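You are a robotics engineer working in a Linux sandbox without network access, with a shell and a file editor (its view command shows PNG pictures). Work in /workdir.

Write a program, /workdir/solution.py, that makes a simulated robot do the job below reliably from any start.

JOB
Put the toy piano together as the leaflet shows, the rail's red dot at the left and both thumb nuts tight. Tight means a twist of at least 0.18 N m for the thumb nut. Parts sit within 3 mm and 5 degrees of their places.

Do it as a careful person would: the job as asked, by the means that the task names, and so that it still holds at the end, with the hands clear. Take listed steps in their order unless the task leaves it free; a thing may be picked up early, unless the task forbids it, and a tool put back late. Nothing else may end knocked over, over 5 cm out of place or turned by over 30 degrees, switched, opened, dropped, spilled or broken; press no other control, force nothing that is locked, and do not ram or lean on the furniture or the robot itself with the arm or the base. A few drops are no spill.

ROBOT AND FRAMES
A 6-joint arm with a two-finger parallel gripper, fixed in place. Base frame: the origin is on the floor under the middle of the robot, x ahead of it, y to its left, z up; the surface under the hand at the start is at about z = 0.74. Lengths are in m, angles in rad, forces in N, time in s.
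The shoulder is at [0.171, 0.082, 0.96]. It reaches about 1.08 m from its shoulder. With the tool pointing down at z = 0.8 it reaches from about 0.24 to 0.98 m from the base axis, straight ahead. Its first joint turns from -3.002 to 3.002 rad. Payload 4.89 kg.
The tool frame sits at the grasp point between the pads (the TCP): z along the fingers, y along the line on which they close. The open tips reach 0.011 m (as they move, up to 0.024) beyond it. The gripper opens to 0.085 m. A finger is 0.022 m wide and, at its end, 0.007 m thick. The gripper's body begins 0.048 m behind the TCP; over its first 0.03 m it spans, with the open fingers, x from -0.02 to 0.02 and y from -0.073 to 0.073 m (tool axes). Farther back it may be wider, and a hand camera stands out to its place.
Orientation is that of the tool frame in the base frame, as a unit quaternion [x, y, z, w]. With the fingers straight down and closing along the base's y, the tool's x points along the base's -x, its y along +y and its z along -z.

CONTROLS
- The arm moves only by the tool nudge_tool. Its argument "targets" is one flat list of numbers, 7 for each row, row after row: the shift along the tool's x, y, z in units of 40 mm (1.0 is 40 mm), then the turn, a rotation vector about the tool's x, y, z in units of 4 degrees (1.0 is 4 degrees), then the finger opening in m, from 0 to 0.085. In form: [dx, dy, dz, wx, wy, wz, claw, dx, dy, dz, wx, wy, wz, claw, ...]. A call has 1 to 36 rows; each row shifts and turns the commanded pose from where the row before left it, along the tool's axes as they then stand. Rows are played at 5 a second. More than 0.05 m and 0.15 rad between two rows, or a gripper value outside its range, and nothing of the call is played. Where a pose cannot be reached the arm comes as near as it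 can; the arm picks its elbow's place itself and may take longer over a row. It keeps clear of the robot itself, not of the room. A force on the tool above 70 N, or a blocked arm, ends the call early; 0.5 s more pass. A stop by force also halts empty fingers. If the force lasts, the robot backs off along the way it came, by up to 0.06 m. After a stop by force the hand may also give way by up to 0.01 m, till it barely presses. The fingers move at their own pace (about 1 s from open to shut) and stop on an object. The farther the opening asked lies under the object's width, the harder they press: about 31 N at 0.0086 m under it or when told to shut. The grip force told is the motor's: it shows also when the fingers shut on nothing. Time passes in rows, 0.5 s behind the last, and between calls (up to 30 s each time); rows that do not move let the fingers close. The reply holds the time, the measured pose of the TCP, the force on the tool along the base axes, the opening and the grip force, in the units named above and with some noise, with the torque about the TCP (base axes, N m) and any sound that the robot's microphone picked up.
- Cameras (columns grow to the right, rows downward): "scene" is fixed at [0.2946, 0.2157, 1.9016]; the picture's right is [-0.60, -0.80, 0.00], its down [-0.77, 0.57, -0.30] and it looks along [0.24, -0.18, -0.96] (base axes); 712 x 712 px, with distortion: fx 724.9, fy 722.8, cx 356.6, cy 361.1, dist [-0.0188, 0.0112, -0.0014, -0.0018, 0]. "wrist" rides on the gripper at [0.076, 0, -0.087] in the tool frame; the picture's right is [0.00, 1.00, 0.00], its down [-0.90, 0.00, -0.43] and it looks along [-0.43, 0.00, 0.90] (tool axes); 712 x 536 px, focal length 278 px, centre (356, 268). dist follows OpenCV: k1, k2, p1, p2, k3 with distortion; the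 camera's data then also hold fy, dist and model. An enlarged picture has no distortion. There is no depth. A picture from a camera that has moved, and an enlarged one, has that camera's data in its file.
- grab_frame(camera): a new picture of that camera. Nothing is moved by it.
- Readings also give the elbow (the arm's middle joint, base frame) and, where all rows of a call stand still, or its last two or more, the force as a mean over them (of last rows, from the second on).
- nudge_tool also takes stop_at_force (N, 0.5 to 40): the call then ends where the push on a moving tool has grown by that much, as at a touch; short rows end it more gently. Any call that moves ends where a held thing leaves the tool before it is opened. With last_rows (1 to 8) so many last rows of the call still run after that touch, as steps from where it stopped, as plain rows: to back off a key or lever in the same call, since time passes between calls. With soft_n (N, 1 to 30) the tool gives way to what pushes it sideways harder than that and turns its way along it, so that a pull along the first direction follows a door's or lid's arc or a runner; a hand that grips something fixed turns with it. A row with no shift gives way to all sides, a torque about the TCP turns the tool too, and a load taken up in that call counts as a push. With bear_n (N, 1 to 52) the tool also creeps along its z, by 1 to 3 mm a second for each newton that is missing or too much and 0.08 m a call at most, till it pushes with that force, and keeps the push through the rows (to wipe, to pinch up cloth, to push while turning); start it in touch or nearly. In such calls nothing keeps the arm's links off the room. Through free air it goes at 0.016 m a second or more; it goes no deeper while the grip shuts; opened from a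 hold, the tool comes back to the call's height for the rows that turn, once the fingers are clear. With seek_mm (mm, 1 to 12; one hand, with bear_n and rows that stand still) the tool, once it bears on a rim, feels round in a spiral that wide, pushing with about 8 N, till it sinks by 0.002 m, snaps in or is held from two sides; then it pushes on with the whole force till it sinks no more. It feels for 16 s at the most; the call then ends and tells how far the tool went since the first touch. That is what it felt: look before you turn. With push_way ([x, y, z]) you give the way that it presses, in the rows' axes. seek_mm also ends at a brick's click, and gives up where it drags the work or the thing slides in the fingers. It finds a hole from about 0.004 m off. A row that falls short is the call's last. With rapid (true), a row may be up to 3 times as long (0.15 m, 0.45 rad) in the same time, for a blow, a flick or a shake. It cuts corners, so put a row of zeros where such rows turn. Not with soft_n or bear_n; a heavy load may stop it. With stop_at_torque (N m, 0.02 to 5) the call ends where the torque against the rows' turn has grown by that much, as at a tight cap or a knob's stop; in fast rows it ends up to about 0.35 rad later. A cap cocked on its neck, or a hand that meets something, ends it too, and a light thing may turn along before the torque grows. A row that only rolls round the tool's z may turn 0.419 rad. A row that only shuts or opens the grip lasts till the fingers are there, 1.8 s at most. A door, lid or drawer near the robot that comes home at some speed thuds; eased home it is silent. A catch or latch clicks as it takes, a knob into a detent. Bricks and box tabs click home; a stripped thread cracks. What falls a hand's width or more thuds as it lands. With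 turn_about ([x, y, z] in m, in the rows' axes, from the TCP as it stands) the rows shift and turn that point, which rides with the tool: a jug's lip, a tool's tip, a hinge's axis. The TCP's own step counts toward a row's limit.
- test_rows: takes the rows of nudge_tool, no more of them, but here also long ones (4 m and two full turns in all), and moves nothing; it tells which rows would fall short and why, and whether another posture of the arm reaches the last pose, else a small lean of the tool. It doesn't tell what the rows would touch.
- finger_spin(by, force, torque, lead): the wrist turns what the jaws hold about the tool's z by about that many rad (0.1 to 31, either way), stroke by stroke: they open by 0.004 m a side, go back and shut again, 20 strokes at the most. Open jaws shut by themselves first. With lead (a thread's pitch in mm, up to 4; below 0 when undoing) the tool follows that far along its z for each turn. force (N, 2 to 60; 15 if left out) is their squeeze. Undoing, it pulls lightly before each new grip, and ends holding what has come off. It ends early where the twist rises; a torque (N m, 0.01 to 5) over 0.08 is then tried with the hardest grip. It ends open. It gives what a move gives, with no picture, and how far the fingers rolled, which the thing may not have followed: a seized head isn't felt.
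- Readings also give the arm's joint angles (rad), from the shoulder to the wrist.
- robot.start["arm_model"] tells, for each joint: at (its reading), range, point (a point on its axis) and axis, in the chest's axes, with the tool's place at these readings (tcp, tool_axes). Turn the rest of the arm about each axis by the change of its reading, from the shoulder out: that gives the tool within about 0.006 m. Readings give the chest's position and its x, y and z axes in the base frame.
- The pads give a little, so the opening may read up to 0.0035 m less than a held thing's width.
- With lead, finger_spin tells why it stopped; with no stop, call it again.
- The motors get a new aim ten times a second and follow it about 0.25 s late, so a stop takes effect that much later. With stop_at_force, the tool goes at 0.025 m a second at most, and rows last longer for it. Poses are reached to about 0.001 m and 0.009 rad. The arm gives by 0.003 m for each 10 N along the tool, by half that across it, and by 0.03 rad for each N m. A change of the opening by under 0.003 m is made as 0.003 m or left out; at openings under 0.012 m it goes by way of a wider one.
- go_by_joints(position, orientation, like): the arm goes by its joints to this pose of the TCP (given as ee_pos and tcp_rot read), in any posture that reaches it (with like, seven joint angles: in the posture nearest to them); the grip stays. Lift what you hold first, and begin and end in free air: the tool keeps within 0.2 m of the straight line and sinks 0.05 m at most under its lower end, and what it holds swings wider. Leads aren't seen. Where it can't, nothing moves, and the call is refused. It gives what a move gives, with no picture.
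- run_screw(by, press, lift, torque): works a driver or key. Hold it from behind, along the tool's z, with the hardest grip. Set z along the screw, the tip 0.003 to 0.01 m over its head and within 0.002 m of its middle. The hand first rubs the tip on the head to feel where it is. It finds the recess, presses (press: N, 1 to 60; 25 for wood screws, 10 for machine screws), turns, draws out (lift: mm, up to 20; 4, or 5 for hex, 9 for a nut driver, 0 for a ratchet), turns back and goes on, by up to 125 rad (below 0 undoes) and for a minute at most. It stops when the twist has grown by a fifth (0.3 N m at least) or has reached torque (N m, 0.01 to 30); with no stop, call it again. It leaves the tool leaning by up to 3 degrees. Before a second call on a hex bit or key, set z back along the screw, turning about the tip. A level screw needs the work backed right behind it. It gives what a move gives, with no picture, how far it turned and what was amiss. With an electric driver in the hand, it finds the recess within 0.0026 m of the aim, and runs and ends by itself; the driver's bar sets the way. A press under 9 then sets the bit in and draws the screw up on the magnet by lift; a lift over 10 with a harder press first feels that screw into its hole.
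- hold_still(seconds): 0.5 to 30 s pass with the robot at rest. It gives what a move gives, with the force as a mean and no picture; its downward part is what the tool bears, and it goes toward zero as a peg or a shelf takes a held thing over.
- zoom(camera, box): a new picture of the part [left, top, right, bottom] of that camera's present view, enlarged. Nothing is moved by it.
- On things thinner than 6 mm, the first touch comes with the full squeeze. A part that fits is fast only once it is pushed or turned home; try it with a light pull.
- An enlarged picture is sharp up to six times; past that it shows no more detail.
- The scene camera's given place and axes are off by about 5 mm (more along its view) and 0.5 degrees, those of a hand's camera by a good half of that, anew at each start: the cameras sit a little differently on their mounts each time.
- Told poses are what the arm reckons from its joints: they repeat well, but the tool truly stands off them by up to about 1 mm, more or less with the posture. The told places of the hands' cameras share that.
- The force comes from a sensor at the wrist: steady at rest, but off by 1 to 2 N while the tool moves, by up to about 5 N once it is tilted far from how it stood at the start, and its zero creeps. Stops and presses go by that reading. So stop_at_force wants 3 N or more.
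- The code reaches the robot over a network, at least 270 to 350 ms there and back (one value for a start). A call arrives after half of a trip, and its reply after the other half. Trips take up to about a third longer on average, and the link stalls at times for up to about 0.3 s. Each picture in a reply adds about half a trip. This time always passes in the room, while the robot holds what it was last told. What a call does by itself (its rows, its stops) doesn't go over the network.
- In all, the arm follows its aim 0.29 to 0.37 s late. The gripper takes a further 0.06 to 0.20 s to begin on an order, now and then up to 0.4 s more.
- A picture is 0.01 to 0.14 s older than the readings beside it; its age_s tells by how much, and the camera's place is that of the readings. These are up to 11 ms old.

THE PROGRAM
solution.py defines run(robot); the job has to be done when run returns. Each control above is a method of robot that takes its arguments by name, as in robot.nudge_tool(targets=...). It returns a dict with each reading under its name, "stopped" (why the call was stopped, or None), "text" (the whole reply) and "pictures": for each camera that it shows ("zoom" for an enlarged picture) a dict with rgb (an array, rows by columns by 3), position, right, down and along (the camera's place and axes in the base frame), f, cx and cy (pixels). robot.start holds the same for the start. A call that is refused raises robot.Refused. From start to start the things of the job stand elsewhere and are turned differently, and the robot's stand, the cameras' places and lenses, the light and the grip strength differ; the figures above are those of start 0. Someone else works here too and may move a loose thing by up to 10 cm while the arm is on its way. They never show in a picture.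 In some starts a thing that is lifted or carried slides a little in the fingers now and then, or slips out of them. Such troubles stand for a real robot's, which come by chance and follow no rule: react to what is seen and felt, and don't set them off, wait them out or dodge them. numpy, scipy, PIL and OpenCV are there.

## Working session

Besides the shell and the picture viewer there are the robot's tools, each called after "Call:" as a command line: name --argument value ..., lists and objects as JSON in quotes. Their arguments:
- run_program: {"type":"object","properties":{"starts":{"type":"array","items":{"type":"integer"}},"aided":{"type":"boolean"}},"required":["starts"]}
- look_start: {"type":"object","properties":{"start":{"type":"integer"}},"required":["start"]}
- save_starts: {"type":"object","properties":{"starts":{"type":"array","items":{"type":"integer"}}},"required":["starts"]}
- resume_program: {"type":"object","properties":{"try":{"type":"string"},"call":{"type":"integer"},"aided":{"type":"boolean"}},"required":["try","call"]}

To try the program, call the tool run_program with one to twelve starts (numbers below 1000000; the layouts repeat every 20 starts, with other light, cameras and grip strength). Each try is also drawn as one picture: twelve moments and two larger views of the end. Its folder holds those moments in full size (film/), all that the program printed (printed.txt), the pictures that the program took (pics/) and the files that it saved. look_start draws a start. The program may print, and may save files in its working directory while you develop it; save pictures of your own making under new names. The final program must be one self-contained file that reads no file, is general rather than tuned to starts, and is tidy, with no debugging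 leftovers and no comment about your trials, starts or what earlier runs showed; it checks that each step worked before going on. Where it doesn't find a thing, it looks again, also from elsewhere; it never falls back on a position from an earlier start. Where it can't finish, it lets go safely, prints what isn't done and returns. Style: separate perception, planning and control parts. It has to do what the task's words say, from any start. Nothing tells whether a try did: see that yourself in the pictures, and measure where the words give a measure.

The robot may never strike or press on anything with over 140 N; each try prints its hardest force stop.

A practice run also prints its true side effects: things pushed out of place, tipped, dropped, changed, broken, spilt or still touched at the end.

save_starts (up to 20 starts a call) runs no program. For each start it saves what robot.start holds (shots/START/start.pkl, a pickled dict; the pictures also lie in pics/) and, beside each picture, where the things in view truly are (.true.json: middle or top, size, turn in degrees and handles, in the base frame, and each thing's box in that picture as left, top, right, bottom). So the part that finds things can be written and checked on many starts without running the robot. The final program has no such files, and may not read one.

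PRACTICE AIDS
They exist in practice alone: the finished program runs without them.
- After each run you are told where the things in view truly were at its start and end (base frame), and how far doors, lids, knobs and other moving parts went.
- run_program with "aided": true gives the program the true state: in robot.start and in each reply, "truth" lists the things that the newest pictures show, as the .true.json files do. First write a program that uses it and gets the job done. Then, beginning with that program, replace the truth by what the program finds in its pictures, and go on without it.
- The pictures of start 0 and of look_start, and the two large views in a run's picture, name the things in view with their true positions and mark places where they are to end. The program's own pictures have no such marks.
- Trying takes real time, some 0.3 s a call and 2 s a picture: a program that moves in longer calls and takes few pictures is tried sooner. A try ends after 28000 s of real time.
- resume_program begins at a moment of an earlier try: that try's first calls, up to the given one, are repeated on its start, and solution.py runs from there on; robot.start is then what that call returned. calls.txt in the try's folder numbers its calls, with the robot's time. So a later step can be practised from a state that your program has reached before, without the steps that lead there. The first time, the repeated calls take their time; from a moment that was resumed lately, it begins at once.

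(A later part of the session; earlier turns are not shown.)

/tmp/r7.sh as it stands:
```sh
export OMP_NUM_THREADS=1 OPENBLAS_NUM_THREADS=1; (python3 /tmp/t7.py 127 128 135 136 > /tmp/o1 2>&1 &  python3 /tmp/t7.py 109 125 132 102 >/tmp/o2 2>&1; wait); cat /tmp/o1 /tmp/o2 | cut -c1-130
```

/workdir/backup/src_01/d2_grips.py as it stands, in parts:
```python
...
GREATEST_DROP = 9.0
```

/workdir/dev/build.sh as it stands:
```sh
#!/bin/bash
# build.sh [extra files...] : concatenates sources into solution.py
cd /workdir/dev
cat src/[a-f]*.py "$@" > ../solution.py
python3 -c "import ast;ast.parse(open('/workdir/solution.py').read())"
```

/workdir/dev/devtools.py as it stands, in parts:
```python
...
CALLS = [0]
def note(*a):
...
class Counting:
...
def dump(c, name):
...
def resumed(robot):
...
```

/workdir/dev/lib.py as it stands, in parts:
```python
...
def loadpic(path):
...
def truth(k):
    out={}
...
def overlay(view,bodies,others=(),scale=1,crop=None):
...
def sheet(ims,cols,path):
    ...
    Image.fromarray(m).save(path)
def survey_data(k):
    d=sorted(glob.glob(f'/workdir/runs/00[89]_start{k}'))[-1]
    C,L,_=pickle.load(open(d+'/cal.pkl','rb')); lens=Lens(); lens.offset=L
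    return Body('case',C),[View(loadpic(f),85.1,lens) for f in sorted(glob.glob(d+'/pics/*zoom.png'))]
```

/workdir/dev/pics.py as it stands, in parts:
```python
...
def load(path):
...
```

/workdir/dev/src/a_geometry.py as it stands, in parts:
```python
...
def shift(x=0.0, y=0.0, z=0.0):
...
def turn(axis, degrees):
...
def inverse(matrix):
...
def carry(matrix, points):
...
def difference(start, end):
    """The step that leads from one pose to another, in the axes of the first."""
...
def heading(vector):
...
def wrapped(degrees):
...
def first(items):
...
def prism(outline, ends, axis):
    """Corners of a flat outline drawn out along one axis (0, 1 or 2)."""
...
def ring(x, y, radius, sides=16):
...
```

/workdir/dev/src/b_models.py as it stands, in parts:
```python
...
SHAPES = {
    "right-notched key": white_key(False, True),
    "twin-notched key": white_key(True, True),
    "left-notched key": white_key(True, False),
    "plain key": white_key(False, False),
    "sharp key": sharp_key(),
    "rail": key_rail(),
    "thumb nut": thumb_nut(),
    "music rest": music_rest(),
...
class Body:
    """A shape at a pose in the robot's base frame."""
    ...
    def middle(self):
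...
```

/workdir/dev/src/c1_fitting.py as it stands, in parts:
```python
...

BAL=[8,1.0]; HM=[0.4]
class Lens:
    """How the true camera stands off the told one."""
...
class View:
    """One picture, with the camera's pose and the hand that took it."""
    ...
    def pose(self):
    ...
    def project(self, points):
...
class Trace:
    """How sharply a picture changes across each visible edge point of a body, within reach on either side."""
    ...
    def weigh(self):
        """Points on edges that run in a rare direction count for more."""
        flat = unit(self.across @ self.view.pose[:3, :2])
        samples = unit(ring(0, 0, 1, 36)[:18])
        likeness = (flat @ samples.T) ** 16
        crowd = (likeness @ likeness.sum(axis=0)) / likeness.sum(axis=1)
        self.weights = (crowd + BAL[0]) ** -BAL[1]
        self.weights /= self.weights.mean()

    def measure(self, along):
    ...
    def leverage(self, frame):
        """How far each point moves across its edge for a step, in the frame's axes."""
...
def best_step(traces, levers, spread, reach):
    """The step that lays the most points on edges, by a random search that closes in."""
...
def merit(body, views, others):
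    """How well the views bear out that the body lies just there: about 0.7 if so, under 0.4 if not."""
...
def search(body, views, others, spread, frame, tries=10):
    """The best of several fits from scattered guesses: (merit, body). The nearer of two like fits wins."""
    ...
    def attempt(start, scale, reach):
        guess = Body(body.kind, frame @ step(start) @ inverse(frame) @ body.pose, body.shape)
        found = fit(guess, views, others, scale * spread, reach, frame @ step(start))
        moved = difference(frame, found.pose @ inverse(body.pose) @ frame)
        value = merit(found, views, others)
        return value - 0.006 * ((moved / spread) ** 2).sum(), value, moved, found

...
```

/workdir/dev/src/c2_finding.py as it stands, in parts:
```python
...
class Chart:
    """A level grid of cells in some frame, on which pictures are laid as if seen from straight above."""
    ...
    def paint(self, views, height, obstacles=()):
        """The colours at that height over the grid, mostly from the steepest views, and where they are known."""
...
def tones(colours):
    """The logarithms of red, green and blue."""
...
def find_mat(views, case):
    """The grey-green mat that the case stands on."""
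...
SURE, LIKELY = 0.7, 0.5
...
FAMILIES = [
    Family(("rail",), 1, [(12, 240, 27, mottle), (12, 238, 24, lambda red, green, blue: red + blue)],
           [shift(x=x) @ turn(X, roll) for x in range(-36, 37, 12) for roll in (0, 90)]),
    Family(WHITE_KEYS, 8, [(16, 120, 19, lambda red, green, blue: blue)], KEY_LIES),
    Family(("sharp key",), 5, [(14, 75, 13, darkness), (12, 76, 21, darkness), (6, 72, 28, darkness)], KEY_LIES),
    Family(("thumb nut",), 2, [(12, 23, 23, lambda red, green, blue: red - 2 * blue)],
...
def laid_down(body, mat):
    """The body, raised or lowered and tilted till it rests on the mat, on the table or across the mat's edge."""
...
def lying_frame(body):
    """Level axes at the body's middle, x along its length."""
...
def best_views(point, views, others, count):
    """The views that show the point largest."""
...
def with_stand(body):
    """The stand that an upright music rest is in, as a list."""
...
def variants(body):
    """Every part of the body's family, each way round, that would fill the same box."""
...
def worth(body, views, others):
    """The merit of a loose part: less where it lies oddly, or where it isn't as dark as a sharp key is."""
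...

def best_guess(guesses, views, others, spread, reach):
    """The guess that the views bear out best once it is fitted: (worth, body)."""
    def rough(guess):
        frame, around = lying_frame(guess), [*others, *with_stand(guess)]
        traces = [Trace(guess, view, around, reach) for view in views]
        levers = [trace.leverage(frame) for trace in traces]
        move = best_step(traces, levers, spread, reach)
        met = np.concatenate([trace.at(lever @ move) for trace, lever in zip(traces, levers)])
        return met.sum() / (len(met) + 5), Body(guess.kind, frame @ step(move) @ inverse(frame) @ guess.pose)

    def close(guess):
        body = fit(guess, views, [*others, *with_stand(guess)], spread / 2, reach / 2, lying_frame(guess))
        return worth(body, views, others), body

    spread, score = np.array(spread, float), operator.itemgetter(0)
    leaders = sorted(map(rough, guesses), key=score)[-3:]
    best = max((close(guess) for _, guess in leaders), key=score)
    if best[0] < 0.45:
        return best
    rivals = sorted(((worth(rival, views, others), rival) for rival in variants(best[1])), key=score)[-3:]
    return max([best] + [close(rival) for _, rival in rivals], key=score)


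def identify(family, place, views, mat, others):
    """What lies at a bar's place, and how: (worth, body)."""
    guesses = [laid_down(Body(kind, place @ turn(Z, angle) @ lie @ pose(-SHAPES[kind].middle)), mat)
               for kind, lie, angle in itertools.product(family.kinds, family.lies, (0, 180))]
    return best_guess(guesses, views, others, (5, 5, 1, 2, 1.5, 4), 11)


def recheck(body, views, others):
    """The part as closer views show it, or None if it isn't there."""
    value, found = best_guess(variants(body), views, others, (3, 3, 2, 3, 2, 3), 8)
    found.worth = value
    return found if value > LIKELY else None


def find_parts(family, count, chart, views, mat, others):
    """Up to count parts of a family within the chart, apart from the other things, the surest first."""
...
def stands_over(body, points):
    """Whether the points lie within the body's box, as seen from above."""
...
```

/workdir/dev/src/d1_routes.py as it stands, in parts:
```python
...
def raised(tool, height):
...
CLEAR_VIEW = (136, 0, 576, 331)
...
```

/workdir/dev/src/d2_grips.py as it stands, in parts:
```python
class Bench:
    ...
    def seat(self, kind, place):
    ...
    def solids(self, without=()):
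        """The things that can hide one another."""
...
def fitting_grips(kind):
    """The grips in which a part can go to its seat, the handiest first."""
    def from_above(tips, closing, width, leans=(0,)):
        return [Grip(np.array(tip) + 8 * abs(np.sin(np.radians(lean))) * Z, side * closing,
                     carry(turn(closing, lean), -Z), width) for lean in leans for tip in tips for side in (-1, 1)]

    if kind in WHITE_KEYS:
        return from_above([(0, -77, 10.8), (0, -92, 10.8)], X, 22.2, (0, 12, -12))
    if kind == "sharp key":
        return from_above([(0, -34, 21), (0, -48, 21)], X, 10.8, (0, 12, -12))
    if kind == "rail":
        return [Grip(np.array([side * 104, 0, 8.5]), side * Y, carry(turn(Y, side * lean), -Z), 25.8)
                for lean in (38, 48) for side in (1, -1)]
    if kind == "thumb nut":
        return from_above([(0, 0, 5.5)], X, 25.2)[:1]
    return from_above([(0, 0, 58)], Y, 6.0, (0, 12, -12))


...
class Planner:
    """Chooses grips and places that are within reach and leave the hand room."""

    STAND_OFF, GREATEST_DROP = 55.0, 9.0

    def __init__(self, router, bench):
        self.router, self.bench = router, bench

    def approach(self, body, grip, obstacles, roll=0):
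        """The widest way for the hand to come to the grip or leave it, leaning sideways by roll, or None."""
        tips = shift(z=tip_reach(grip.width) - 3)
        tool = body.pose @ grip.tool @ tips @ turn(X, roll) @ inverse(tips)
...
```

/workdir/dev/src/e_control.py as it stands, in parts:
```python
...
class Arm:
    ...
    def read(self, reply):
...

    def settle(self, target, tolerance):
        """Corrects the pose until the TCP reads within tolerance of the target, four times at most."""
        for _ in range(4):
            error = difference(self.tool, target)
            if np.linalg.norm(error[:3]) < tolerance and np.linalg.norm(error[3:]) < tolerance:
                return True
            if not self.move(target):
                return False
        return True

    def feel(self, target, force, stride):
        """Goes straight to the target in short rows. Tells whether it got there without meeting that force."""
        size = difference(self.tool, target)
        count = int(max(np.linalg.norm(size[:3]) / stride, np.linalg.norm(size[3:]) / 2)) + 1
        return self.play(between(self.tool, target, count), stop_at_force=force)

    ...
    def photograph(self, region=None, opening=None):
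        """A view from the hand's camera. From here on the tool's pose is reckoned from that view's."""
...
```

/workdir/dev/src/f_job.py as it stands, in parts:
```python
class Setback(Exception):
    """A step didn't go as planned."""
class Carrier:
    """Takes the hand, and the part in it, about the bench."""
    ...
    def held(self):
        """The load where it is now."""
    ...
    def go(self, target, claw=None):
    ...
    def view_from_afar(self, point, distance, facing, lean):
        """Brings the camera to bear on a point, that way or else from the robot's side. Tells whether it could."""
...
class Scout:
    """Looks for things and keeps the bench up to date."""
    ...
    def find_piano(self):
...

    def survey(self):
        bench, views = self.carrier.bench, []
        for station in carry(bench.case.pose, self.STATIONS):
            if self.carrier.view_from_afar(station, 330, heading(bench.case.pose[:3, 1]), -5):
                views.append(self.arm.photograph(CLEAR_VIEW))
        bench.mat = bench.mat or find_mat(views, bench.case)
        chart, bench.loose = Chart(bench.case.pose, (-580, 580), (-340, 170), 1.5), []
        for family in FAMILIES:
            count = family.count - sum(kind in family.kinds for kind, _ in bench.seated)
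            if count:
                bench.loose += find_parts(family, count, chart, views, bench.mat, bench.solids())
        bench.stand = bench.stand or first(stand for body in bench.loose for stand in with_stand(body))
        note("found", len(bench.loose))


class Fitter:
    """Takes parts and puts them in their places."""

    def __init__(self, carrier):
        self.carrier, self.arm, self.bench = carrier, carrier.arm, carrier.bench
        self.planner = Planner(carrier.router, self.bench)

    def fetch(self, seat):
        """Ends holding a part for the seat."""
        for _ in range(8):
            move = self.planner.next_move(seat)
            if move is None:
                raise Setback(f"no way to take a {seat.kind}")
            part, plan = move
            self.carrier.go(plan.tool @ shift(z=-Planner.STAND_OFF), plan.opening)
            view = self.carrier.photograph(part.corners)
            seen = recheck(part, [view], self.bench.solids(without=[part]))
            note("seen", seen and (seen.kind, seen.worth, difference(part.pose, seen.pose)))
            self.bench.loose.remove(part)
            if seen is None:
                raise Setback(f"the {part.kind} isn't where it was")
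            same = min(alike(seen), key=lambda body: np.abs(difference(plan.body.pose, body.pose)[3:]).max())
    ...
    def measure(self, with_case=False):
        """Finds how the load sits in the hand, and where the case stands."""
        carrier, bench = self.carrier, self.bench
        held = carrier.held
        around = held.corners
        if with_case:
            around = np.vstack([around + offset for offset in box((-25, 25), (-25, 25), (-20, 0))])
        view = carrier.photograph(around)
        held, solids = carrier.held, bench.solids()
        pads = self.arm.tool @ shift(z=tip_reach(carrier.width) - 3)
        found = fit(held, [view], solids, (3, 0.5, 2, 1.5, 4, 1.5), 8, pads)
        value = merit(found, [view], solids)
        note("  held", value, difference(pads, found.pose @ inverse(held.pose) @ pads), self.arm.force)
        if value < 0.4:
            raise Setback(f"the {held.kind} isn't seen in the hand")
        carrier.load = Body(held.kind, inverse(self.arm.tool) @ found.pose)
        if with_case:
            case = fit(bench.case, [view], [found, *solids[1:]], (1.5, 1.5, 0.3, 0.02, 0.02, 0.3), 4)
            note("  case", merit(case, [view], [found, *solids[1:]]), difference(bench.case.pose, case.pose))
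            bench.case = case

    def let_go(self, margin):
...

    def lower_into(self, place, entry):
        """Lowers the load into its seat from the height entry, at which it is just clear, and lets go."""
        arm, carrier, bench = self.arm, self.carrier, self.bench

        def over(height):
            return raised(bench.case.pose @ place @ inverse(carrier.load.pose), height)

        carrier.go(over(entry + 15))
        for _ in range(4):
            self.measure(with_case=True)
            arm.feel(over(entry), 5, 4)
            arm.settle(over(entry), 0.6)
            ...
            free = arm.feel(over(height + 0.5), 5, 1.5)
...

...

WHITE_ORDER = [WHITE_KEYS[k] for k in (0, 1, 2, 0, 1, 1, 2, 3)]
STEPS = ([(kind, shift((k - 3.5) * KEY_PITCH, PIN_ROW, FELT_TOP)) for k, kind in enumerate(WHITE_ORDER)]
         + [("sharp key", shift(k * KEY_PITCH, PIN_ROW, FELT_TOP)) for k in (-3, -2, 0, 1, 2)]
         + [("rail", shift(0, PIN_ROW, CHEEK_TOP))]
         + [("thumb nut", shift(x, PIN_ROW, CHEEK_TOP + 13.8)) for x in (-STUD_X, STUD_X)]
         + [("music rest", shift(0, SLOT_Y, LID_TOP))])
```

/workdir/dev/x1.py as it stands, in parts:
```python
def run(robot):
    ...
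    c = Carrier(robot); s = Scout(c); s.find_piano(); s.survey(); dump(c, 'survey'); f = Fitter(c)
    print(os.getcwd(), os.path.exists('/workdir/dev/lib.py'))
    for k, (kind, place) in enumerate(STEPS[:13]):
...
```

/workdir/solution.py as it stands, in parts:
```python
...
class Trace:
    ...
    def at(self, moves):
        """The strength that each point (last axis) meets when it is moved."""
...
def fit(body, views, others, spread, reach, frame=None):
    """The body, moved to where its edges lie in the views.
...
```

```bash
cd /workdir; python3 - <<'E'
p='dev/lib.py'; s=open(p).read()
a=s.index('def survey_data')
s=s[:a]+'''def survey_data(k):
    d=[d for d in sorted(glob.glob(f'/workdir/runs/*_start{k}')) if os.path.exists(d+'/cal.pkl') or os.path.exists(d+'/state_survey.pkl')][-1]; lens=Lens()
    if os.path.exists(d+'/cal.pkl'): C,lens.offset,_=pickle.load(open(d+'/cal.pkl','rb'))
    else: s=pickle.load(open(d+'/state_survey.pkl','rb')); C,lens.offset=s['case'][1],s['lens']
    return Body('case',C),[View(loadpic(f),85.1,lens) for f in sorted(glob.glob(d+'/pics/*zoom.png'))[:17]]
'''
open(p,'w').write(s)
E
cat > /tmp/t7.py <<'E'
exec(open('/workdir/dev/lib.py').read())
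exec(os.environ.get('PRE',''))
for k in map(int,sys.argv[1:]):
    case,views=survey_data(k); t=time.time()
    mat=find_mat(views,case); print('==',k,end='')
    ch=Chart(case.pose,(-580,580),(-340,170),1.5); others=[case]; ws=[]; used=[]
    for fam in FAMILIES:
        found=find_parts(fam,fam.count,ch,views,mat,others)
        if len(found)<fam.count: print('   MISSING',fam.kinds[0])
        ws.append('%.2f'%min([b.worth for b in found]+[1]))
        for b in found:
            T=min(truth(k),key=lambda t:np.linalg.norm(np.array(t['centre'])*1000-b.middle)); d=b.middle-np.array(T['centre'])*1000
            ok=np.abs(d).max()<2.5 and T['name'][:5].replace('key r','rail')==b.kind[:5] and abs(wrapped(heading(b.pose[:3,0])-T['yaw']))<3 or b.kind=='thumb nut' and b.pose[2,2]>.99
            if not ok: print('  %.2f %-18s'%(b.worth,b.kind),carry(inverse(case.pose),b.middle).round(),'up',b.pose[2,:3].round(2),*((T['name'][:8],d.round(1),round(wrapped(heading(b.pose[:3,0])-T['yaw'])),T['tilt']) if np.linalg.norm(d)<15 else ()))
        others+=found
    print('  ',*ws,round(time.time()-t),'s')
E
sed -i 's/109 125 132 102/109 125 132 102 0/' /tmp/r7.sh; bash /tmp/r7.sh
```

```text
== 127  0.65 sharp key          [-405. -146.   -0.] up [-0.99 -0.12  0.04] sharp pi [ 0.7 -0.1  4.2] 118 90
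   0.94 0.92 0.65 0.82 0.88 46 s
== 128  0.73 left-notched key   [  25. -160.    1.] up [ 1.   -0.08 -0.02] right-no [ 0.8 -0.4  0.3] -169 90
  0.66 sharp key          [-481.  -29.   -3.] up [1.   0.01 0.01] sharp pi [0.7 0.6 1.2] 104 90
   0.80 0.73 0.66 0.79 0.82 52 s
== 135  0.90 right-notched key  [-218.  -66.    9.] up [-0.  0.  1.] right-no [ 1.8 -0.5  2.6] 0 0
  0.89 right-notched key  [219. -65.  10.] up [-0.  0.  1.] right-no [ 1.8 -0.3  3.1] 0 0
  0.86 twin-notched key   [-272.  -66.   10.] up [-0.03 -0.01  1.  ] twin-not [2.3 0.8 2.8] 0 0
  0.53 left-notched key   [-343. -135.    6.] up [ 0.99  0.13 -0.02] left-not [ 1.6 -2.5 -0.4] -96 8
  0.64 sharp key          [ 427. -151.   -3.] up [ 1.   -0.03  0.01] sharp pi [ 1.8 -1.1  1.8] 178 90
  0.59 thumb nut          [-475.   55.    4.] up [-0.   -1.    0.04]
   0.85 0.53 0.64 0.59 0.84 55 s
== 136  0.62 left-notched key   [ -17. -158.    2.] up [ 1.   -0.07 -0.02] right-no [ 0.2 -0.5  0.9] -163 90
   MISSING sharp key
   0.94 0.62 0.76 0.82 0.88 46 s
== 109  0.55 music rest         [-233.   50.   38.] up [ 0.02 -0.03  1.  ] music re [-4.7 -5.9 -0.8] 180 0
   0.95 0.80 0.77 0.76 0.55 45 s
== 125   0.95 0.92 0.79 0.69 0.95 42 s
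== 132  0.70 thumb nut          [-468.  111.    2.] up [ 0.26 -0.56  0.79]
   0.90 0.86 0.70 0.70 0.85 45 s
== 102  0.68 thumb nut          [-468.  110.    2.] up [0.02 0.44 0.9 ]
   0.93 0.88 0.76 0.68 0.82 39 s
== 0  0.72 plain key          [215. -65.   7.] up [ 1.    0.03 -0.02] right-no [ 0.1  4.1 -0.9] 55 0
  0.69 right-notched key  [-222.  -66.    7.] up [-1.    0.02  0.01] right-no [-0.   4.3 -0.7] -103 0
   0.94 0.69 0.81 0.81 0.94 38 s
```

```bash
cd /workdir; cat > /tmp/t.py <<'E'
exec(open('/workdir/dev/lib.py').read())
case,views=survey_data(0); mat=find_mat(views,case); ch=Chart(case.pose,(-580,580),(-340,170),1.5); fam=FAMILIES[1]
h,l,w,ft=fam.bars[0]; col,known=ch.paint(views,h,[case]); known&=~stands_over(case,ch.points)
bars=ch.bars(ft(*tones(col)),known,l,w,10)
for v,p in bars: print(round(float(v),2),difference(case.pose,p).round(1))
ims=[]
for x in (219,-222):
    place=min((p for _,p in bars),key=lambda p:abs(difference(case.pose,p)[0]-x)); near=best_views(place[:3,3]+10*Z,views,[case],3)
    T=min(truth(0),key=lambda t:np.linalg.norm(np.array(t['centre'])*1000-place[:3,3])); b=Body('right-notched key',pose(np.array(T['centre'])*1000)@turn(Z,T['yaw'])@pose(-SHAPES['right-notched key'].middle))
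    m,b=search(b,near,[case],(2,2,1,1,1,1),lying_frame(b)); print(m,difference(case.pose,b.pose),b.middle-place[:3,3])
    for BAL[1] in (0,.5,1):
        val,r=identify(fam,place,near,mat,[case]); print(BAL,val,r.kind,difference(case.pose,r.pose))
    for v in near:
        c=(v.project(b.middle[None])[0]*2).astype(int); ims.append(overlay(v,[b],[case],scale=2)[max(0,c[1]-250):c[1]+250,max(0,c[0]-130):c[0]+130])
sheet(ims,6,'/tmp/m.png')
E
OMP_NUM_THREADS=1 python3 /tmp/t.py
```

```text
0.65 [-163.   -65.5    0.     0.     0.    86.2]
0.64 [-220.   -65.5   -0.     0.     0.    90. ]
0.62 [270.5 -65.5   0.    0.    0.   86.2]
0.62 [216.5 -65.5  -0.   -0.   -0.   93.8]
0.58 [-320.5  -65.5    0.     0.     0.    90. ]
0.52 [168.5 -65.5   0.    0.    0.   90. ]
0.48 [-269.5  -67.    -0.     0.     0.    86.2]
0.42 [326.  -65.5   0.    0.    0.   90. ]
0.34 [366.5 -95.5   0.   -0.    0.  146.2]
0.34 [-394.   -95.5    0.    -0.     0.   142.5]
0.8732553011658084 [216.7  -17.03   0.22  -0.03  -0.02   1.96] [ 0.41 -1.84  8.65]
[8, 0] 0.736539631361275 plain key [ 208.88 -113.77    8.31 -127.13   -3.82 -126.81]
[8, 0.5] 0.730741783913347 plain key [ 208.83 -113.75    8.27 -127.38   -3.77 -126.53]
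[8, 1] 0.7186888424828326 plain key [ 208.71 -113.71    8.51 -128.08   -3.78 -125.9 ]
0.8948912415837648 [-216.94  -17.4     0.51    0.18    0.11   -2.07] [ 0.01 -1.34  8.76]
[8, 0] 0.6968695257403521 right-notched key [-215.29 -114.11    7.88 -127.13    4.12  126.16]
[8, 0.5] 0.7191394693497767 right-notched key [-215.48 -114.04    8.78 -126.84    4.64  126.85]
[8, 1] 0.6872812476982857 right-notched key [-215.47 -113.92    8.35 -126.33    4.15  127.06]
```

View /tmp/m.png

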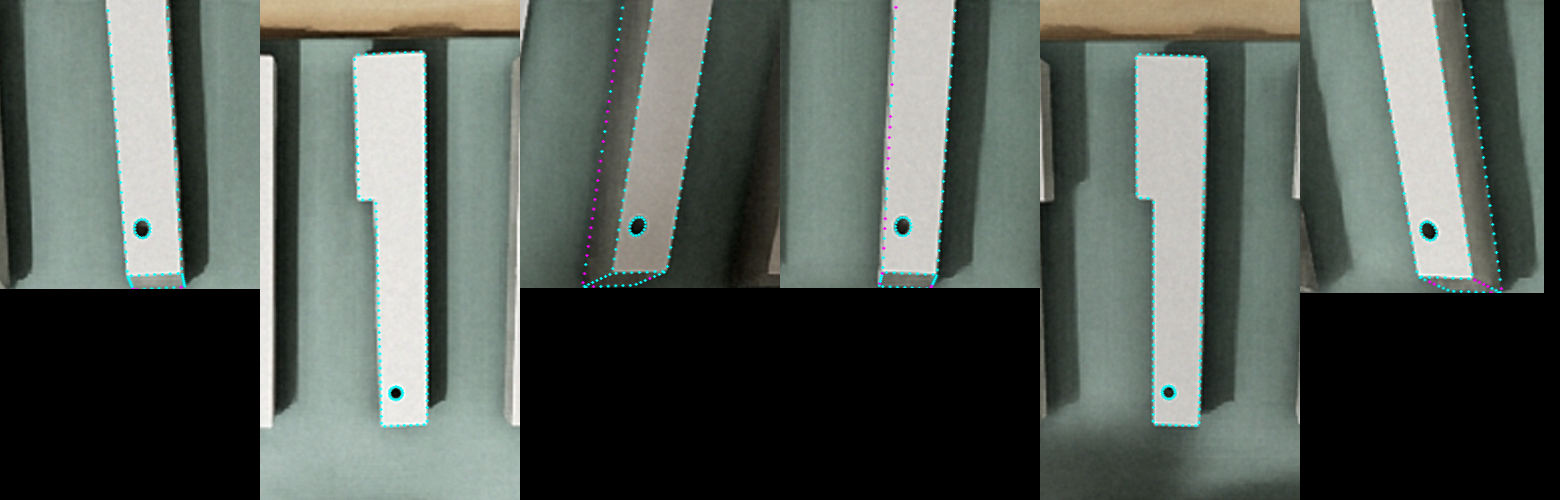

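```bash
cd /workdir; cat > /tmp/t.py <<'E'
exec(open('/workdir/dev/lib.py').read())
case,views=survey_data(0); mat=find_mat(views,case); fam=FAMILIES[1]
place=case.pose@shift(216.5,-65.5,0)@turn(Z,93.8); near=best_views(place[:3,3]+10*Z,views,[case],3)
for kind, (li,lie), angle in itertools.product(fam.kinds[::3], enumerate(fam.lies), (0, 180)):
    g=laid_down(Body(kind, place @ turn(Z, angle) @ lie @ pose(-SHAPES[kind].middle)), mat); frame=lying_frame(g); out=[]
    for reach,spread in ((11,(5, 5, 1, 2, 1.5, 4)),(8,(4,3,.5,1,.5,3))):
        traces = [Trace(g, view, [case], reach) for view in near]; levers = [trace.leverage(frame) for trace in traces]
        move = best_step(traces, levers, np.array(spread,float), reach); met = np.concatenate([trace.at(lever @ move) for trace, lever in zip(traces, levers)])
        out+=[round(float(met.mean()),2),move.round(1)]
    print(kind[:5],li,angle,difference(case.pose,g.pose)[2:].round(),*out)
E
OMP_NUM_THREADS=1 python3 /tmp/t.py
```

```text
right 0 0 [  -1.   -0.    0. -176.] 0.44 [-0.4 -3.7  0.7  0.7 -0.5 -2.1] 0.42 [-0.3 -3.8  0.6 -0.4 -0.2 -2.1]
right 0 180 [-1.  0.  0.  4.] 0.51 [ 0.3 -2.   0.7 -1.9  0.3 -1.8] 0.48 [ 0.3 -1.7  0.5 -0.4  0.2 -1.8]
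right 1 0 [   7.  127.    8. -127.] 0.42 [-0.4 -1.1 -1.3  0.  -1.2 -1.9] 0.39 [ 0.2 -1.  -0.5 -0.2  0.  -2. ]
right 1 180 [ 6. -7. 90. -1.] 0.66 [-0.   0.7 -2.1  0.2 -2.4 -1.2] 0.56 [-0.1  1.   0.3  0.9 -0.6 -1.7]
right 2 0 [  11. -125.   -4. -125.] 0.51 [ 0.  -1.1 -0.8  0.6 -3.5 -2. ] 0.4 [ 0.  -1.3 -0.2 -1.4 -0.  -1.9]
right 2 180 [ 11.   3. -90.   3.] 0.58 [ 0.5  0.6  1.3 -1.3  0.2 -1.6] 0.56 [ 0.5  0.9  1.   0.5  0.1 -1.7]
plain 0 0 [  -1.   -0.    0. -176.] 0.45 [-0.3  1.3  0.2 -1.3 -0.2 -1.6] 0.47 [-0.3  1.6  0.6  0.3  0.1 -1.6]
plain 0 180 [-1.  0.  0.  4.] 0.46 [ 0.3 -1.4  0.7 -0.1  0.2 -1.8] 0.43 [ 0.2 -1.3  0.1 -0.8 -0.  -1.7]
plain 1 0 [  11.  125.    4. -125.] 0.61 [-0.1 -0.9 -2.8 -1.1 -1.9 -1.7] 0.4 [-0.  -1.  -1.3 -0.6  0.3 -1.9]
plain 1 180 [11. -3. 90.  3.] 0.55 [ 0.1  1.  -1.   0.9  3.3 -1.7] 0.38 [ 0.3  0.8 -0.2 -0.1  0.5 -1.6]
plain 2 0 [  11. -125.   -4. -125.] 0.64 [-0.2 -1.1 -3.2 -1.4 -1.7 -1.7] 0.42 [-0.  -0.9 -1.2  0.   0.2 -1.8]
plain 2 180 [ 11.   3. -90.   3.] 0.55 [ 0.1  1.  -1.   0.9  3.3 -1.7] 0.38 [ 0.3  0.8 -0.2 -0.1  0.5 -1.6]
```

```bash
cd /workdir; python3 - <<'E'
p='dev/src/c2_finding.py'; s=open(p).read()
a=s.index("def best_guess("); b=s.index("def identify(")
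s=s[:a]+'''def best_guess(guesses, views, others, spread, reach):
    """The guess that the views bear out best once it is fitted: (worth, body)."""
    def fitted(guess, scale):
        body = fit(guess, views, [*others, *with_stand(guess)], scale * np.array(spread), scale * reach, lying_frame(guess))
        return worth(body, views, others), body

    score = operator.itemgetter(0)
    best = max((fitted(guess, 1) for guess in guesses), key=score)
    if best[0] < 0.4:
        return best
    return max([best] + [fitted(rival, 0.6) for rival in variants(best[1])], key=score)


'''+s[b:]
s=s.replace("(5, 5, 1, 2, 1.5, 4), 11)","(5, 4, 0.7, 1.5, 1, 4), 10)")
open(p,'w').write(s)
E
bash /tmp/r7.sh
```

```text
== 127  0.59 sharp key          [-405. -146.    1.] up [-0.99 -0.14  0.03] sharp pi [ 0.8 -0.1  5.4] 115 90
   0.95 0.92 0.59 0.82 0.87 58 s
== 128  0.72 left-notched key   [  25. -160.    1.] up [ 1.   -0.07 -0.01] right-no [ 0.8 -0.5  0.5] -170 90
  0.68 sharp key          [-481.  -29.   -3.] up [ 1.  0. -0.] sharp pi [0.8 0.7 0.8] 69 90
   0.80 0.72 0.68 0.79 0.82 63 s
== 135  0.89 right-notched key  [219. -64.  10.] up [0. 0. 1.] right-no [ 1.7 -0.4  2.7] 0 0
  0.86 twin-notched key   [-272.  -66.    9.] up [-0.02 -0.01  1.  ] twin-not [2.2 0.7 2.6] 0 0
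  0.65 sharp key          [ 427. -151.   -3.] up [ 1.   -0.    0.02] sharp pi [ 1.8 -1.   1.7] 104 90
  0.58 thumb nut          [-475.   55.    4.] up [-0.   -1.    0.01]
   0.85 0.86 0.65 0.58 0.84 65 s
== 136  0.64 plain key          [ -17. -158.    2.] up [-1.    0.07 -0.01] right-no [ 0.3 -0.6  1. ] 6 90
   MISSING sharp key
   0.94 0.64 0.77 0.82 0.88 67 s
== 109  0.54 music rest         [-233.   50.   38.] up [ 0.01 -0.02  1.  ] music re [-5.  -5.7 -0.7] 180 0
   0.95 0.81 0.77 0.77 0.54 54 s
== 125   0.95 0.93 0.79 0.68 0.95 55 s
== 132  0.59 thumb nut          [-469.  111.    3.] up [-0.22  0.51  0.84]
   0.91 0.86 0.70 0.59 0.85 54 s
== 102  0.66 thumb nut          [-468.  110.    2.] up [-0.   -0.47  0.88]
   0.93 0.88 0.75 0.66 0.82 56 s
== 0   0.94 0.91 0.81 0.81 0.94 44 s
```

```bash
cd /workdir; python3 - <<'E'
p='dev/src/c1_fitting.py'; s=open(p).read()
s=s.replace("BAL=[8,1.0]; HM=[0.4]\n","").replace("(crowd + BAL[0]) ** -BAL[1]","1 / (crowd + 8)").replace("HM[0]","0.4")
s=s.replace("return value - 0.006 * ((moved / spread) ** 2).sum(), value","return value - 0.006 * ((moved / spread) ** 2).sum() - 0.03 * (scale > 0.2), value")
open(p,'w').write(s)
p='dev/src/c2_finding.py'; s=open(p).read()
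s=s.replace("(3, 3, 2, 3, 2, 3), 8)","(2, 2, 0.3, 0.5, 0.2, 2), 7)")
open(p,'w').write(s)
p='dev/src/d2_grips.py'; s=open(p).read()
s=s.replace("[(0, -77, 10.8), (0, -92, 10.8)]","[(0, -77, 6.5), (0, -77, 10.8), (0, -92, 10.8)]").replace("[(0, -34, 21), (0, -48, 21)]","[(0, -30, 13), (0, -30, 20), (0, -48, 20)]")
s=s.replace("STAND_OFF, GREATEST_DROP = 55.0, 9.0","STAND_OFF, GREATEST_DROP = 55.0, 13.5")
open(p,'w').write(s)
p='dev/src/e_control.py'; s=open(p).read()
a=s.index("    def settle("); b=s.index("    def feel(")
s=s[:a]+'''    def settle(self, target, tolerance, points=((0, 0, 0),), tries=4):
        """Corrects the pose until the points, given in the tool's axes, are within tolerance of their level places."""
        for _ in range(tries):
            errors = (carry(self.tool, points) - carry(target, points)) * (1, 1, 0.5)
            if np.linalg.norm(errors, axis=1).max() < tolerance:
                return True
            self.move(target)
        return False

'''+s[b:]
open(p,'w').write(s)
p='dev/src/f_job.py'; s=open(p).read()
s=s.replace("""        found = fit(held, [view], solids, (3, 0.5, 2, 1.5, 4, 1.5), 8, pads)
        value = merit(found, [view], solids)
""","""        value, found = search(held, [view], solids, (2.5, 0.5, 1.5, 1.5, 3, 1), pads)
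""")
a=s.index("    def lower_into("); b=s.index("WHITE_ORDER =")
s=s[:a]+'''    def lower_into(self, place, holes, entry, engaged):
        """Lowers the load from the height entry, at which it is just clear, till it is on its pins, and lets go."""
        arm, carrier, bench = self.arm, self.carrier, self.bench

        def over(height):
            return raised(bench.case.pose @ place @ inverse(carrier.load.pose), height)

        def where():
            return carry(inverse(bench.case.pose @ place) @ carrier.held.pose, holes) - holes

        carrier.go(over(entry + 12))
        for _ in range(4):
            self.measure(with_case=True)
            arm.feel(over(entry), 5, 4)
            n = CALLS[0]
            ok = arm.settle(over(entry), 0.5, carry(carrier.load.pose, holes), 10)
            note("  aim", ok, CALLS[0] - n, where())
            free = arm.feel(over(engaged), 5, 2)
            note("  low", free, where(), arm.force, arm.torque)
            if where()[:, 2].max() < engaged + 1.5:
                self.let_go(2.5)
                arm.move(arm.tool @ shift(z=-45), 0.4)
                return
            arm.move(over(entry + 2), 0.3)
        raise Setback("it doesn't go in")

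    def offset_from(self, seat):
        """How far the part at a seat is out of place, as a step, or None if it isn't seen there."""
        view = self.carrier.photograph(seat.corners)
        value, found = search(seat, [view], self.bench.solids(), (1, 1, 4, 3, 2, 1), pose(seat.middle))
        note("  check", value, difference(seat.pose, found.pose))
        return difference(seat.pose, found.pose) if value > 0.4 else None


'''+s[b:]
open(p,'w').write(s)
E
cat > dev/x1.py <<'E'

def run(robot):
    robot = Counting(robot)
    if 'arm_model' in robot.start and robot.start['time'] == 0:
        c = Carrier(robot); s = Scout(c); s.find_piano(); s.survey(); dump(c, 'survey')
    else: c = resumed(robot)
    f = Fitter(c)
    for k, (kind, place) in list(enumerate(STEPS[:13]))[len(c.bench.seated):]:
        note('==', k, kind)
        f.fetch(c.bench.seat(kind, place))
        if k < 8: f.lower_into(place, np.array([(0, 0, 0), (0, -89, 0)]), 19, 13.5)
        else: f.lower_into(place, np.array([(0, 0, 0), (0, -51, 0)]), 19, 11.5)
        f.offset_from(c.bench.seat(kind, place)); c.bench.seated.append((kind, place)); dump(c, k)
E
dev/build.sh devtools.py x1.py
```

```text
(no output)
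```

Call:
run_program --starts '[0]'

```text
start 0: the program crashed; ended at 132 s after 60 calls; force stops 0; side effects: none; picture: runs/014_start0/film.png
truly, at the start (base frame, m): toy piano case middle [0.629, 0.025, 0.819], turned -90.0 degrees; right-notched piano key middle [0.565, -0.194, 0.757], turned -88.0 degrees; twin-notched piano key middle [0.563, 0.19, 0.757], turned -92.0 degrees; left-notched piano key middle [0.562, 0.348, 0.757], turned -88.0 degrees; right-notched piano key middle [0.563, 0.243, 0.757], turned -92.0 degrees; twin-notched piano key middle [0.566, -0.3, 0.757], turned -88.0 degrees; twin-notched piano key middle [0.562, 0.296, 0.757], turned -92.0 degrees; left-notched piano key middle [0.565, -0.141, 0.757], turned -88.0 degrees; plain piano key middle [0.565, -0.246, 0.757], turned -92.0 degrees; sharp piano key middle [0.395, 0.413, 0.754], turned 124.0 degrees; sharp piano key middle [0.588, 0.41, 0.763], turned 94.0 degrees; sharp piano key middle [0.562, 0.471, 0.763], turned -89.0 degrees; sharp piano key middle [0.389, -0.266, 0.754], turned -145.0 degrees; sharp piano key middle [0.531, -0.4, 0.763], turned -77.0 degrees; key rail middle [0.689, -0.303, 0.756], turned -84.0 degrees; music rest middle [0.678, 0.265, 0.787], turned -90.0 degrees
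truly, at the end (base frame, m): toy piano case middle [0.629, 0.025, 0.819], turned -90.0 degrees; right-notched piano key middle [0.565, -0.194, 0.757], turned -88.0 degrees; twin-notched piano key middle [0.559, 0.199, 0.757], turned -99.0 degrees; left-notched piano key middle [0.562, 0.348, 0.757], turned -88.0 degrees; right-notched piano key middle [0.594, 0.107, 0.773], turned -89.0 degrees; twin-notched piano key middle [0.566, -0.3, 0.757], turned -88.0 degrees; twin-notched piano key middle [0.562, 0.296, 0.757], turned -92.0 degrees; left-notched piano key middle [0.565, -0.141, 0.757], turned -88.0 degrees; plain piano key middle [0.565, -0.246, 0.757], turned -92.0 degrees; sharp piano key middle [0.395, 0.413, 0.754], turned 124.0 degrees; sharp piano key middle [0.588, 0.41, 0.763], turned 94.0 degrees; sharp piano key middle [0.562, 0.471, 0.763], turned -89.0 degrees; sharp piano key middle [0.389, -0.266, 0.754], turned -145.0 degrees; sharp piano key middle [0.531, -0.4, 0.763], turned -77.0 degrees; key rail middle [0.689, -0.303, 0.756], turned -84.0 degrees; music rest middle [0.678, 0.265, 0.787], turned -90.0 degrees
Traceback (most recent call last):
  File "solution.py", line 1556, in run
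    if k < 8: f.lower_into(place, np.array([(0, 0, 0), (0, -89, 0)]), 19, 13.5)
              ~~~~~~~~~~~~^^^^^^^^^^^^^^^^^^^^^^^^^^^^^^^^^^^^^^^^^^^^^^^^^^^^^
  File "solution.py", line 1474, in lower_into
    carrier.go(over(entry + 12))
    ~~~~~~~~~~^^^^^^^^^^^^^^^^^^
  File "solution.py", line 1322, in go
    if not self.try_to_go(target, claw):
           ~~~~~~~~~~~~~~^^^^^^^^^^^^^^
  File "solution.py", line 1318, in try_to_go
    raise Setback(f"stopped on the way: {arm.stopped}")
<run_path>.Setback: stopped on the way: stopped in row 5: the held thing left the tool; the commanded pose is now the measured one
```

```bash
cd /workdir; d=$(ls -d runs/* | tail -1); grep -v "STATE\|take\| case" $d/notes.txt | cut -c1-110
```

```text
36 found 17
36 == 0 right-notched key
38 seen right-notched key 1.00 [0.06 0.02 0.30 0.11 0.03 0.13]
44   held 0.93 [0.5 -0.1 -1.2 -0.6 0.4 0.3] [-0.40 0.50 -0.20]
49   aim True 4 [-0.1 -0.1 18.5 0.3 -0.1 18.9]
50   low True [-0.6 -0.3 13.6 -0.3 -0.3 13.8] [-1.1 -0.1 1.1] [-0.05 -0.10 -0.01]
53   check 0.96 [0.0 0.0 0.6 -0.0 0.1 0.1]
53 == 1 twin-notched key
55 seen twin-notched key 0.99 [0.09 0.06 0.28 0.10 -0.01 0.21]
60    STOP stopped in row 5: the held thing left the tool; the commanded pose is now the measured one
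```

```bash
cd /workdir; d=$(ls -d runs/* | tail -1); tail -6 $d/trace.txt | cut -c1-200; grep -A14 "^60 " $d/texts.txt | cut -c1-200;  grep take $d/notes.txt
```

```text
54 nudge_tool 5 [30.5 82.2 17.2] [-1.4 0.5 2.8] 40.20 -> [535.4 190.3 834.5] 40.50 [0.30 0.20 0.20] [-0.01 0.01 0.01] None{}
56 nudge_tool 3 [0.9 0.1 32.6] [0.12 0.14 -0.31] 40.20 -> [534.7 191.0 802.2] 40.50 [-0.20 0.30 0.20] [-0.04 -0.02 0.02] None{}
57 nudge_tool 5 [0.2 -0.3 22.3] [0.12 0.02 -0.31] 40.20 -> [534.8 190.8 779.6] 40.50 [-0.1 0.0 0.9] [0.02 -0.02 0.02] None{'stop_at_force': 8}
58 nudge_tool 1 [0.00 0.00 0.00] [0.00 0.00 0.00] 13.20 -> [534.8 190.8 779.7] 22.30 [-0.5 0.0 0.6] [0.00 -0.09 0.02] None{}
59 nudge_tool 4 [0.2 0.1 -25.0] [0.00 0.00 0.00] 13.20 -> [534.6 190.7 805.1] 22.30 [-0.50 0.10 -0.50] [-0.01 -0.06 0.00] None{}
60 nudge_tool 12 [-31.9 -106.3 -21.4] [0.3 -0.5 -1.9] 13.20 -> [540.0 170.3 849.9] 13.60 [-0.3 0.7 -0.1] [-0.10 -0.03 0.00] stopped in row 5: the held thing left the tool; the commanded pose is now th
60 time: 132.1
ee_pos: [0.54, 0.1703, 0.8499]
tcp_rot: [0.008, 1.0, 0.003, -0.002]
force: [-0.3, 0.7, -0.1]
torque: [-0.1, -0.03, 0.0]
grip_width: 0.0136
finger_force: 0.1
joint angles: [0.07, 0.274, 0.0, 2.082, 2.353, 1.564, 0.087]
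elbow: [0.1741, 0.0151, 1.3689]
joints allow a turn about the tool's z of: [2.967, -3.142]
chest position: [-0.0002, -0.0001, 0.9602]
chest axes: [[1.0, 0.0001, 0.0001], [-0.0001, 1.0, -0.0001], [-0.0001, 0.0001, 1.0]]
stopped in row 5: the held thing left the tool; the commanded pose is now the measured one
41 take [-0.3 -0.0 0.6 -0.0 0.1 0.0] 0.10 [-0.1 0.0 0.7]
58 take [-0.40 -0.00 0.34 -0.00 -0.13 -0.00] 0.10 [-0.5 0.0 0.6]
```

```bash
cd /workdir; python3 - <<'E'
p='dev/src/f_job.py'; s=open(p).read()
a=s.index("    def survey(self):"); b=s.index("class Fitter:")
s=s[:a]+'''    def survey(self):
        """Looks over the whole bench for the loose parts."""
        bench, views = self.carrier.bench, []
        for station in carry(bench.case.pose, self.STATIONS):
            if self.carrier.view_from_afar(station, 330, heading(bench.case.pose[:3, 1]), -5):
                views.append(self.arm.photograph(CLEAR_VIEW))
        bench.mat, bench.loose = bench.mat or find_mat(views, bench.case), []
        self.find_missing(Chart(bench.case.pose, (-580, 580), (-340, 170), 1.5), views)
        bench.stand = bench.stand or first(stand for body in bench.loose for stand in with_stand(body))

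    def inspect(self, point, radius):
        """Looks closely, from three sides, at what lies within radius of a point."""
        bench, views = self.carrier.bench, []
        middle = carry(inverse(bench.case.pose), point) * (1, 1, 0)
        ground, facing = bench.case.pose @ pose(middle), heading(bench.case.pose[:3, 1])
        for aside, lean in ((0, 0), (-60, 28), (60, 28)):
            if self.carrier.view_from_afar(ground[:3, 3], 160 + radius, facing + aside, lean):
                views.append(self.carrier.photograph(carry(ground, prism(ring(0, 0, radius + 30), [10], 2))))
        for body in [body for body in bench.loose if np.linalg.norm(body.middle - ground[:3, 3]) < radius]:
            bench.loose.remove(body)
            seen = body.pose[2, 2] > 0.9 and recheck(body, views, bench.solids())
            bench.loose += [seen] if seen and seen.worth > SURE else []
        self.find_missing(Chart(ground, (-radius - 70, radius + 70), (-radius - 70, radius + 70), 1.5), views)

    def find_missing(self, chart, views):
        bench = self.carrier.bench
        for family in FAMILIES:
            known = [kind for kind, _ in bench.seated] + [body.kind for body in bench.loose]
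            count = family.count - sum(kind in family.kinds for kind in known)
            if count > 0:
                found = find_parts(family, count, chart, views, bench.mat, bench.solids())
                bench.loose += found
                note("found", len(found), "of", count, *[(b.kind[:5], b.worth, carry(inverse(bench.case.pose), b.middle).round(), b.pose[2, :3]) for b in found if count < 3 or b.worth < .75])


'''+s[b:]
open(p,'w').write(s)
E
cat > dev/x1.py <<'E'

def run(robot):
    robot = Counting(robot)
    if 'arm_model' in robot.start and robot.start['time'] == 0:
        c = Carrier(robot); s = Scout(c); s.find_piano(); s.survey(); dump(c, 'survey')
    else: c = resumed(robot); s = Scout(c)
    f = Fitter(c)
    for k, (kind, place) in list(enumerate(STEPS[:13]))[len(c.bench.seated):]:
        note('==', k, kind)
        for _ in range(3):
          try:
            f.fetch(c.bench.seat(kind, place))
            if k < 8: f.lower_into(place, np.array([(0, 0, 0), (0, -89, 0)]), 19, 13.5)
            else: f.lower_into(place, np.array([(0, 0, 0), (0, -51, 0)]), 19, 11.5)
            break
          except Setback as e:
            note('SETBACK', e)
            if c.load and c.arm.opening > c.width - 4: raise
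            p = c.held.middle if c.load else c.arm.tool[:3, 3]; c.load = c.width = None; s.inspect(p, 110)
        else: raise Setback
        f.offset_from(c.bench.seat(kind, place)); c.bench.seated.append((kind, place)); dump(c, k)
E
cat > dev/resume.sh <<'E'
#!/bin/bash
# resume.sh TRY STATE
f=/workdir/runs/$1/state_$2.pkl; echo $f > /workdir/dev/resume.txt; python3 -c "import pickle;print('$1 call',pickle.load(open('$f','rb'))['calls'])"
E
chmod +x dev/resume.sh; dev/resume.sh 014_start0 0; dev/build.sh devtools.py x1.py
```

```text
014_start0 call 53
```

Call:
resume_program --try "014_start0" --call 53

```text
start 0: the program ran to its end; ended at 615 s after 283 calls; force stops 0; side effects: none; picture: runs/015_start0/film.png
truly, at the start (base frame, m): toy piano case middle [0.629, 0.025, 0.819], turned -90.0 degrees; right-notched piano key middle [0.565, -0.194, 0.757], turned -88.0 degrees; twin-notched piano key middle [0.563, 0.19, 0.757], turned -92.0 degrees; left-notched piano key middle [0.562, 0.348, 0.757], turned -88.0 degrees; right-notched piano key middle [0.563, 0.243, 0.757], turned -92.0 degrees; twin-notched piano key middle [0.566, -0.3, 0.757], turned -88.0 degrees; twin-notched piano key middle [0.562, 0.296, 0.757], turned -92.0 degrees; left-notched piano key middle [0.565, -0.141, 0.757], turned -88.0 degrees; plain piano key middle [0.565, -0.246, 0.757], turned -92.0 degrees; sharp piano key middle [0.395, 0.413, 0.754], turned 124.0 degrees; sharp piano key middle [0.588, 0.41, 0.763], turned 94.0 degrees; sharp piano key middle [0.562, 0.471, 0.763], turned -89.0 degrees; sharp piano key middle [0.389, -0.266, 0.754], turned -145.0 degrees; sharp piano key middle [0.531, -0.4, 0.763], turned -77.0 degrees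; key rail middle [0.689, -0.303, 0.756], turned -84.0 degrees; music rest middle [0.678, 0.265, 0.787], turned -90.0 degrees
truly, at the end (base frame, m): toy piano case middle [0.629, 0.025, 0.819], turned -90.0 degrees; right-notched piano key middle [0.594, 0.037, 0.773], turned -90.0 degrees; twin-notched piano key middle [0.594, -0.01, 0.773], turned -90.0 degrees; left-notched piano key middle [0.594, -0.034, 0.773], turned -90.0 degrees; right-notched piano key middle [0.594, 0.107, 0.773], turned -90.0 degrees; twin-notched piano key middle [0.594, 0.013, 0.773], turned -90.0 degrees; twin-notched piano key middle [0.594, 0.084, 0.773], turned -89.0 degrees; left-notched piano key middle [0.593, 0.061, 0.773], turned -90.0 degrees; plain piano key middle [0.594, -0.057, 0.773], turned -90.0 degrees; sharp piano key middle [0.616, -0.022, 0.779], turned -90.0 degrees; sharp piano key middle [0.616, 0.096, 0.779], turned -90.0 degrees; sharp piano key middle [0.616, 0.072, 0.779], turned -90.0 degrees; sharp piano key middle [0.616, 0.025, 0.779], turned -89.0 degrees; sharp piano key middle [0.616, 0.002, 0.779], turned -90.0 degrees; key rail middle [0.689, -0.303, 0.756], turned -84.0 degrees; music rest middle [0.678, 0.265, 0.787], turned -90.0 degrees
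```

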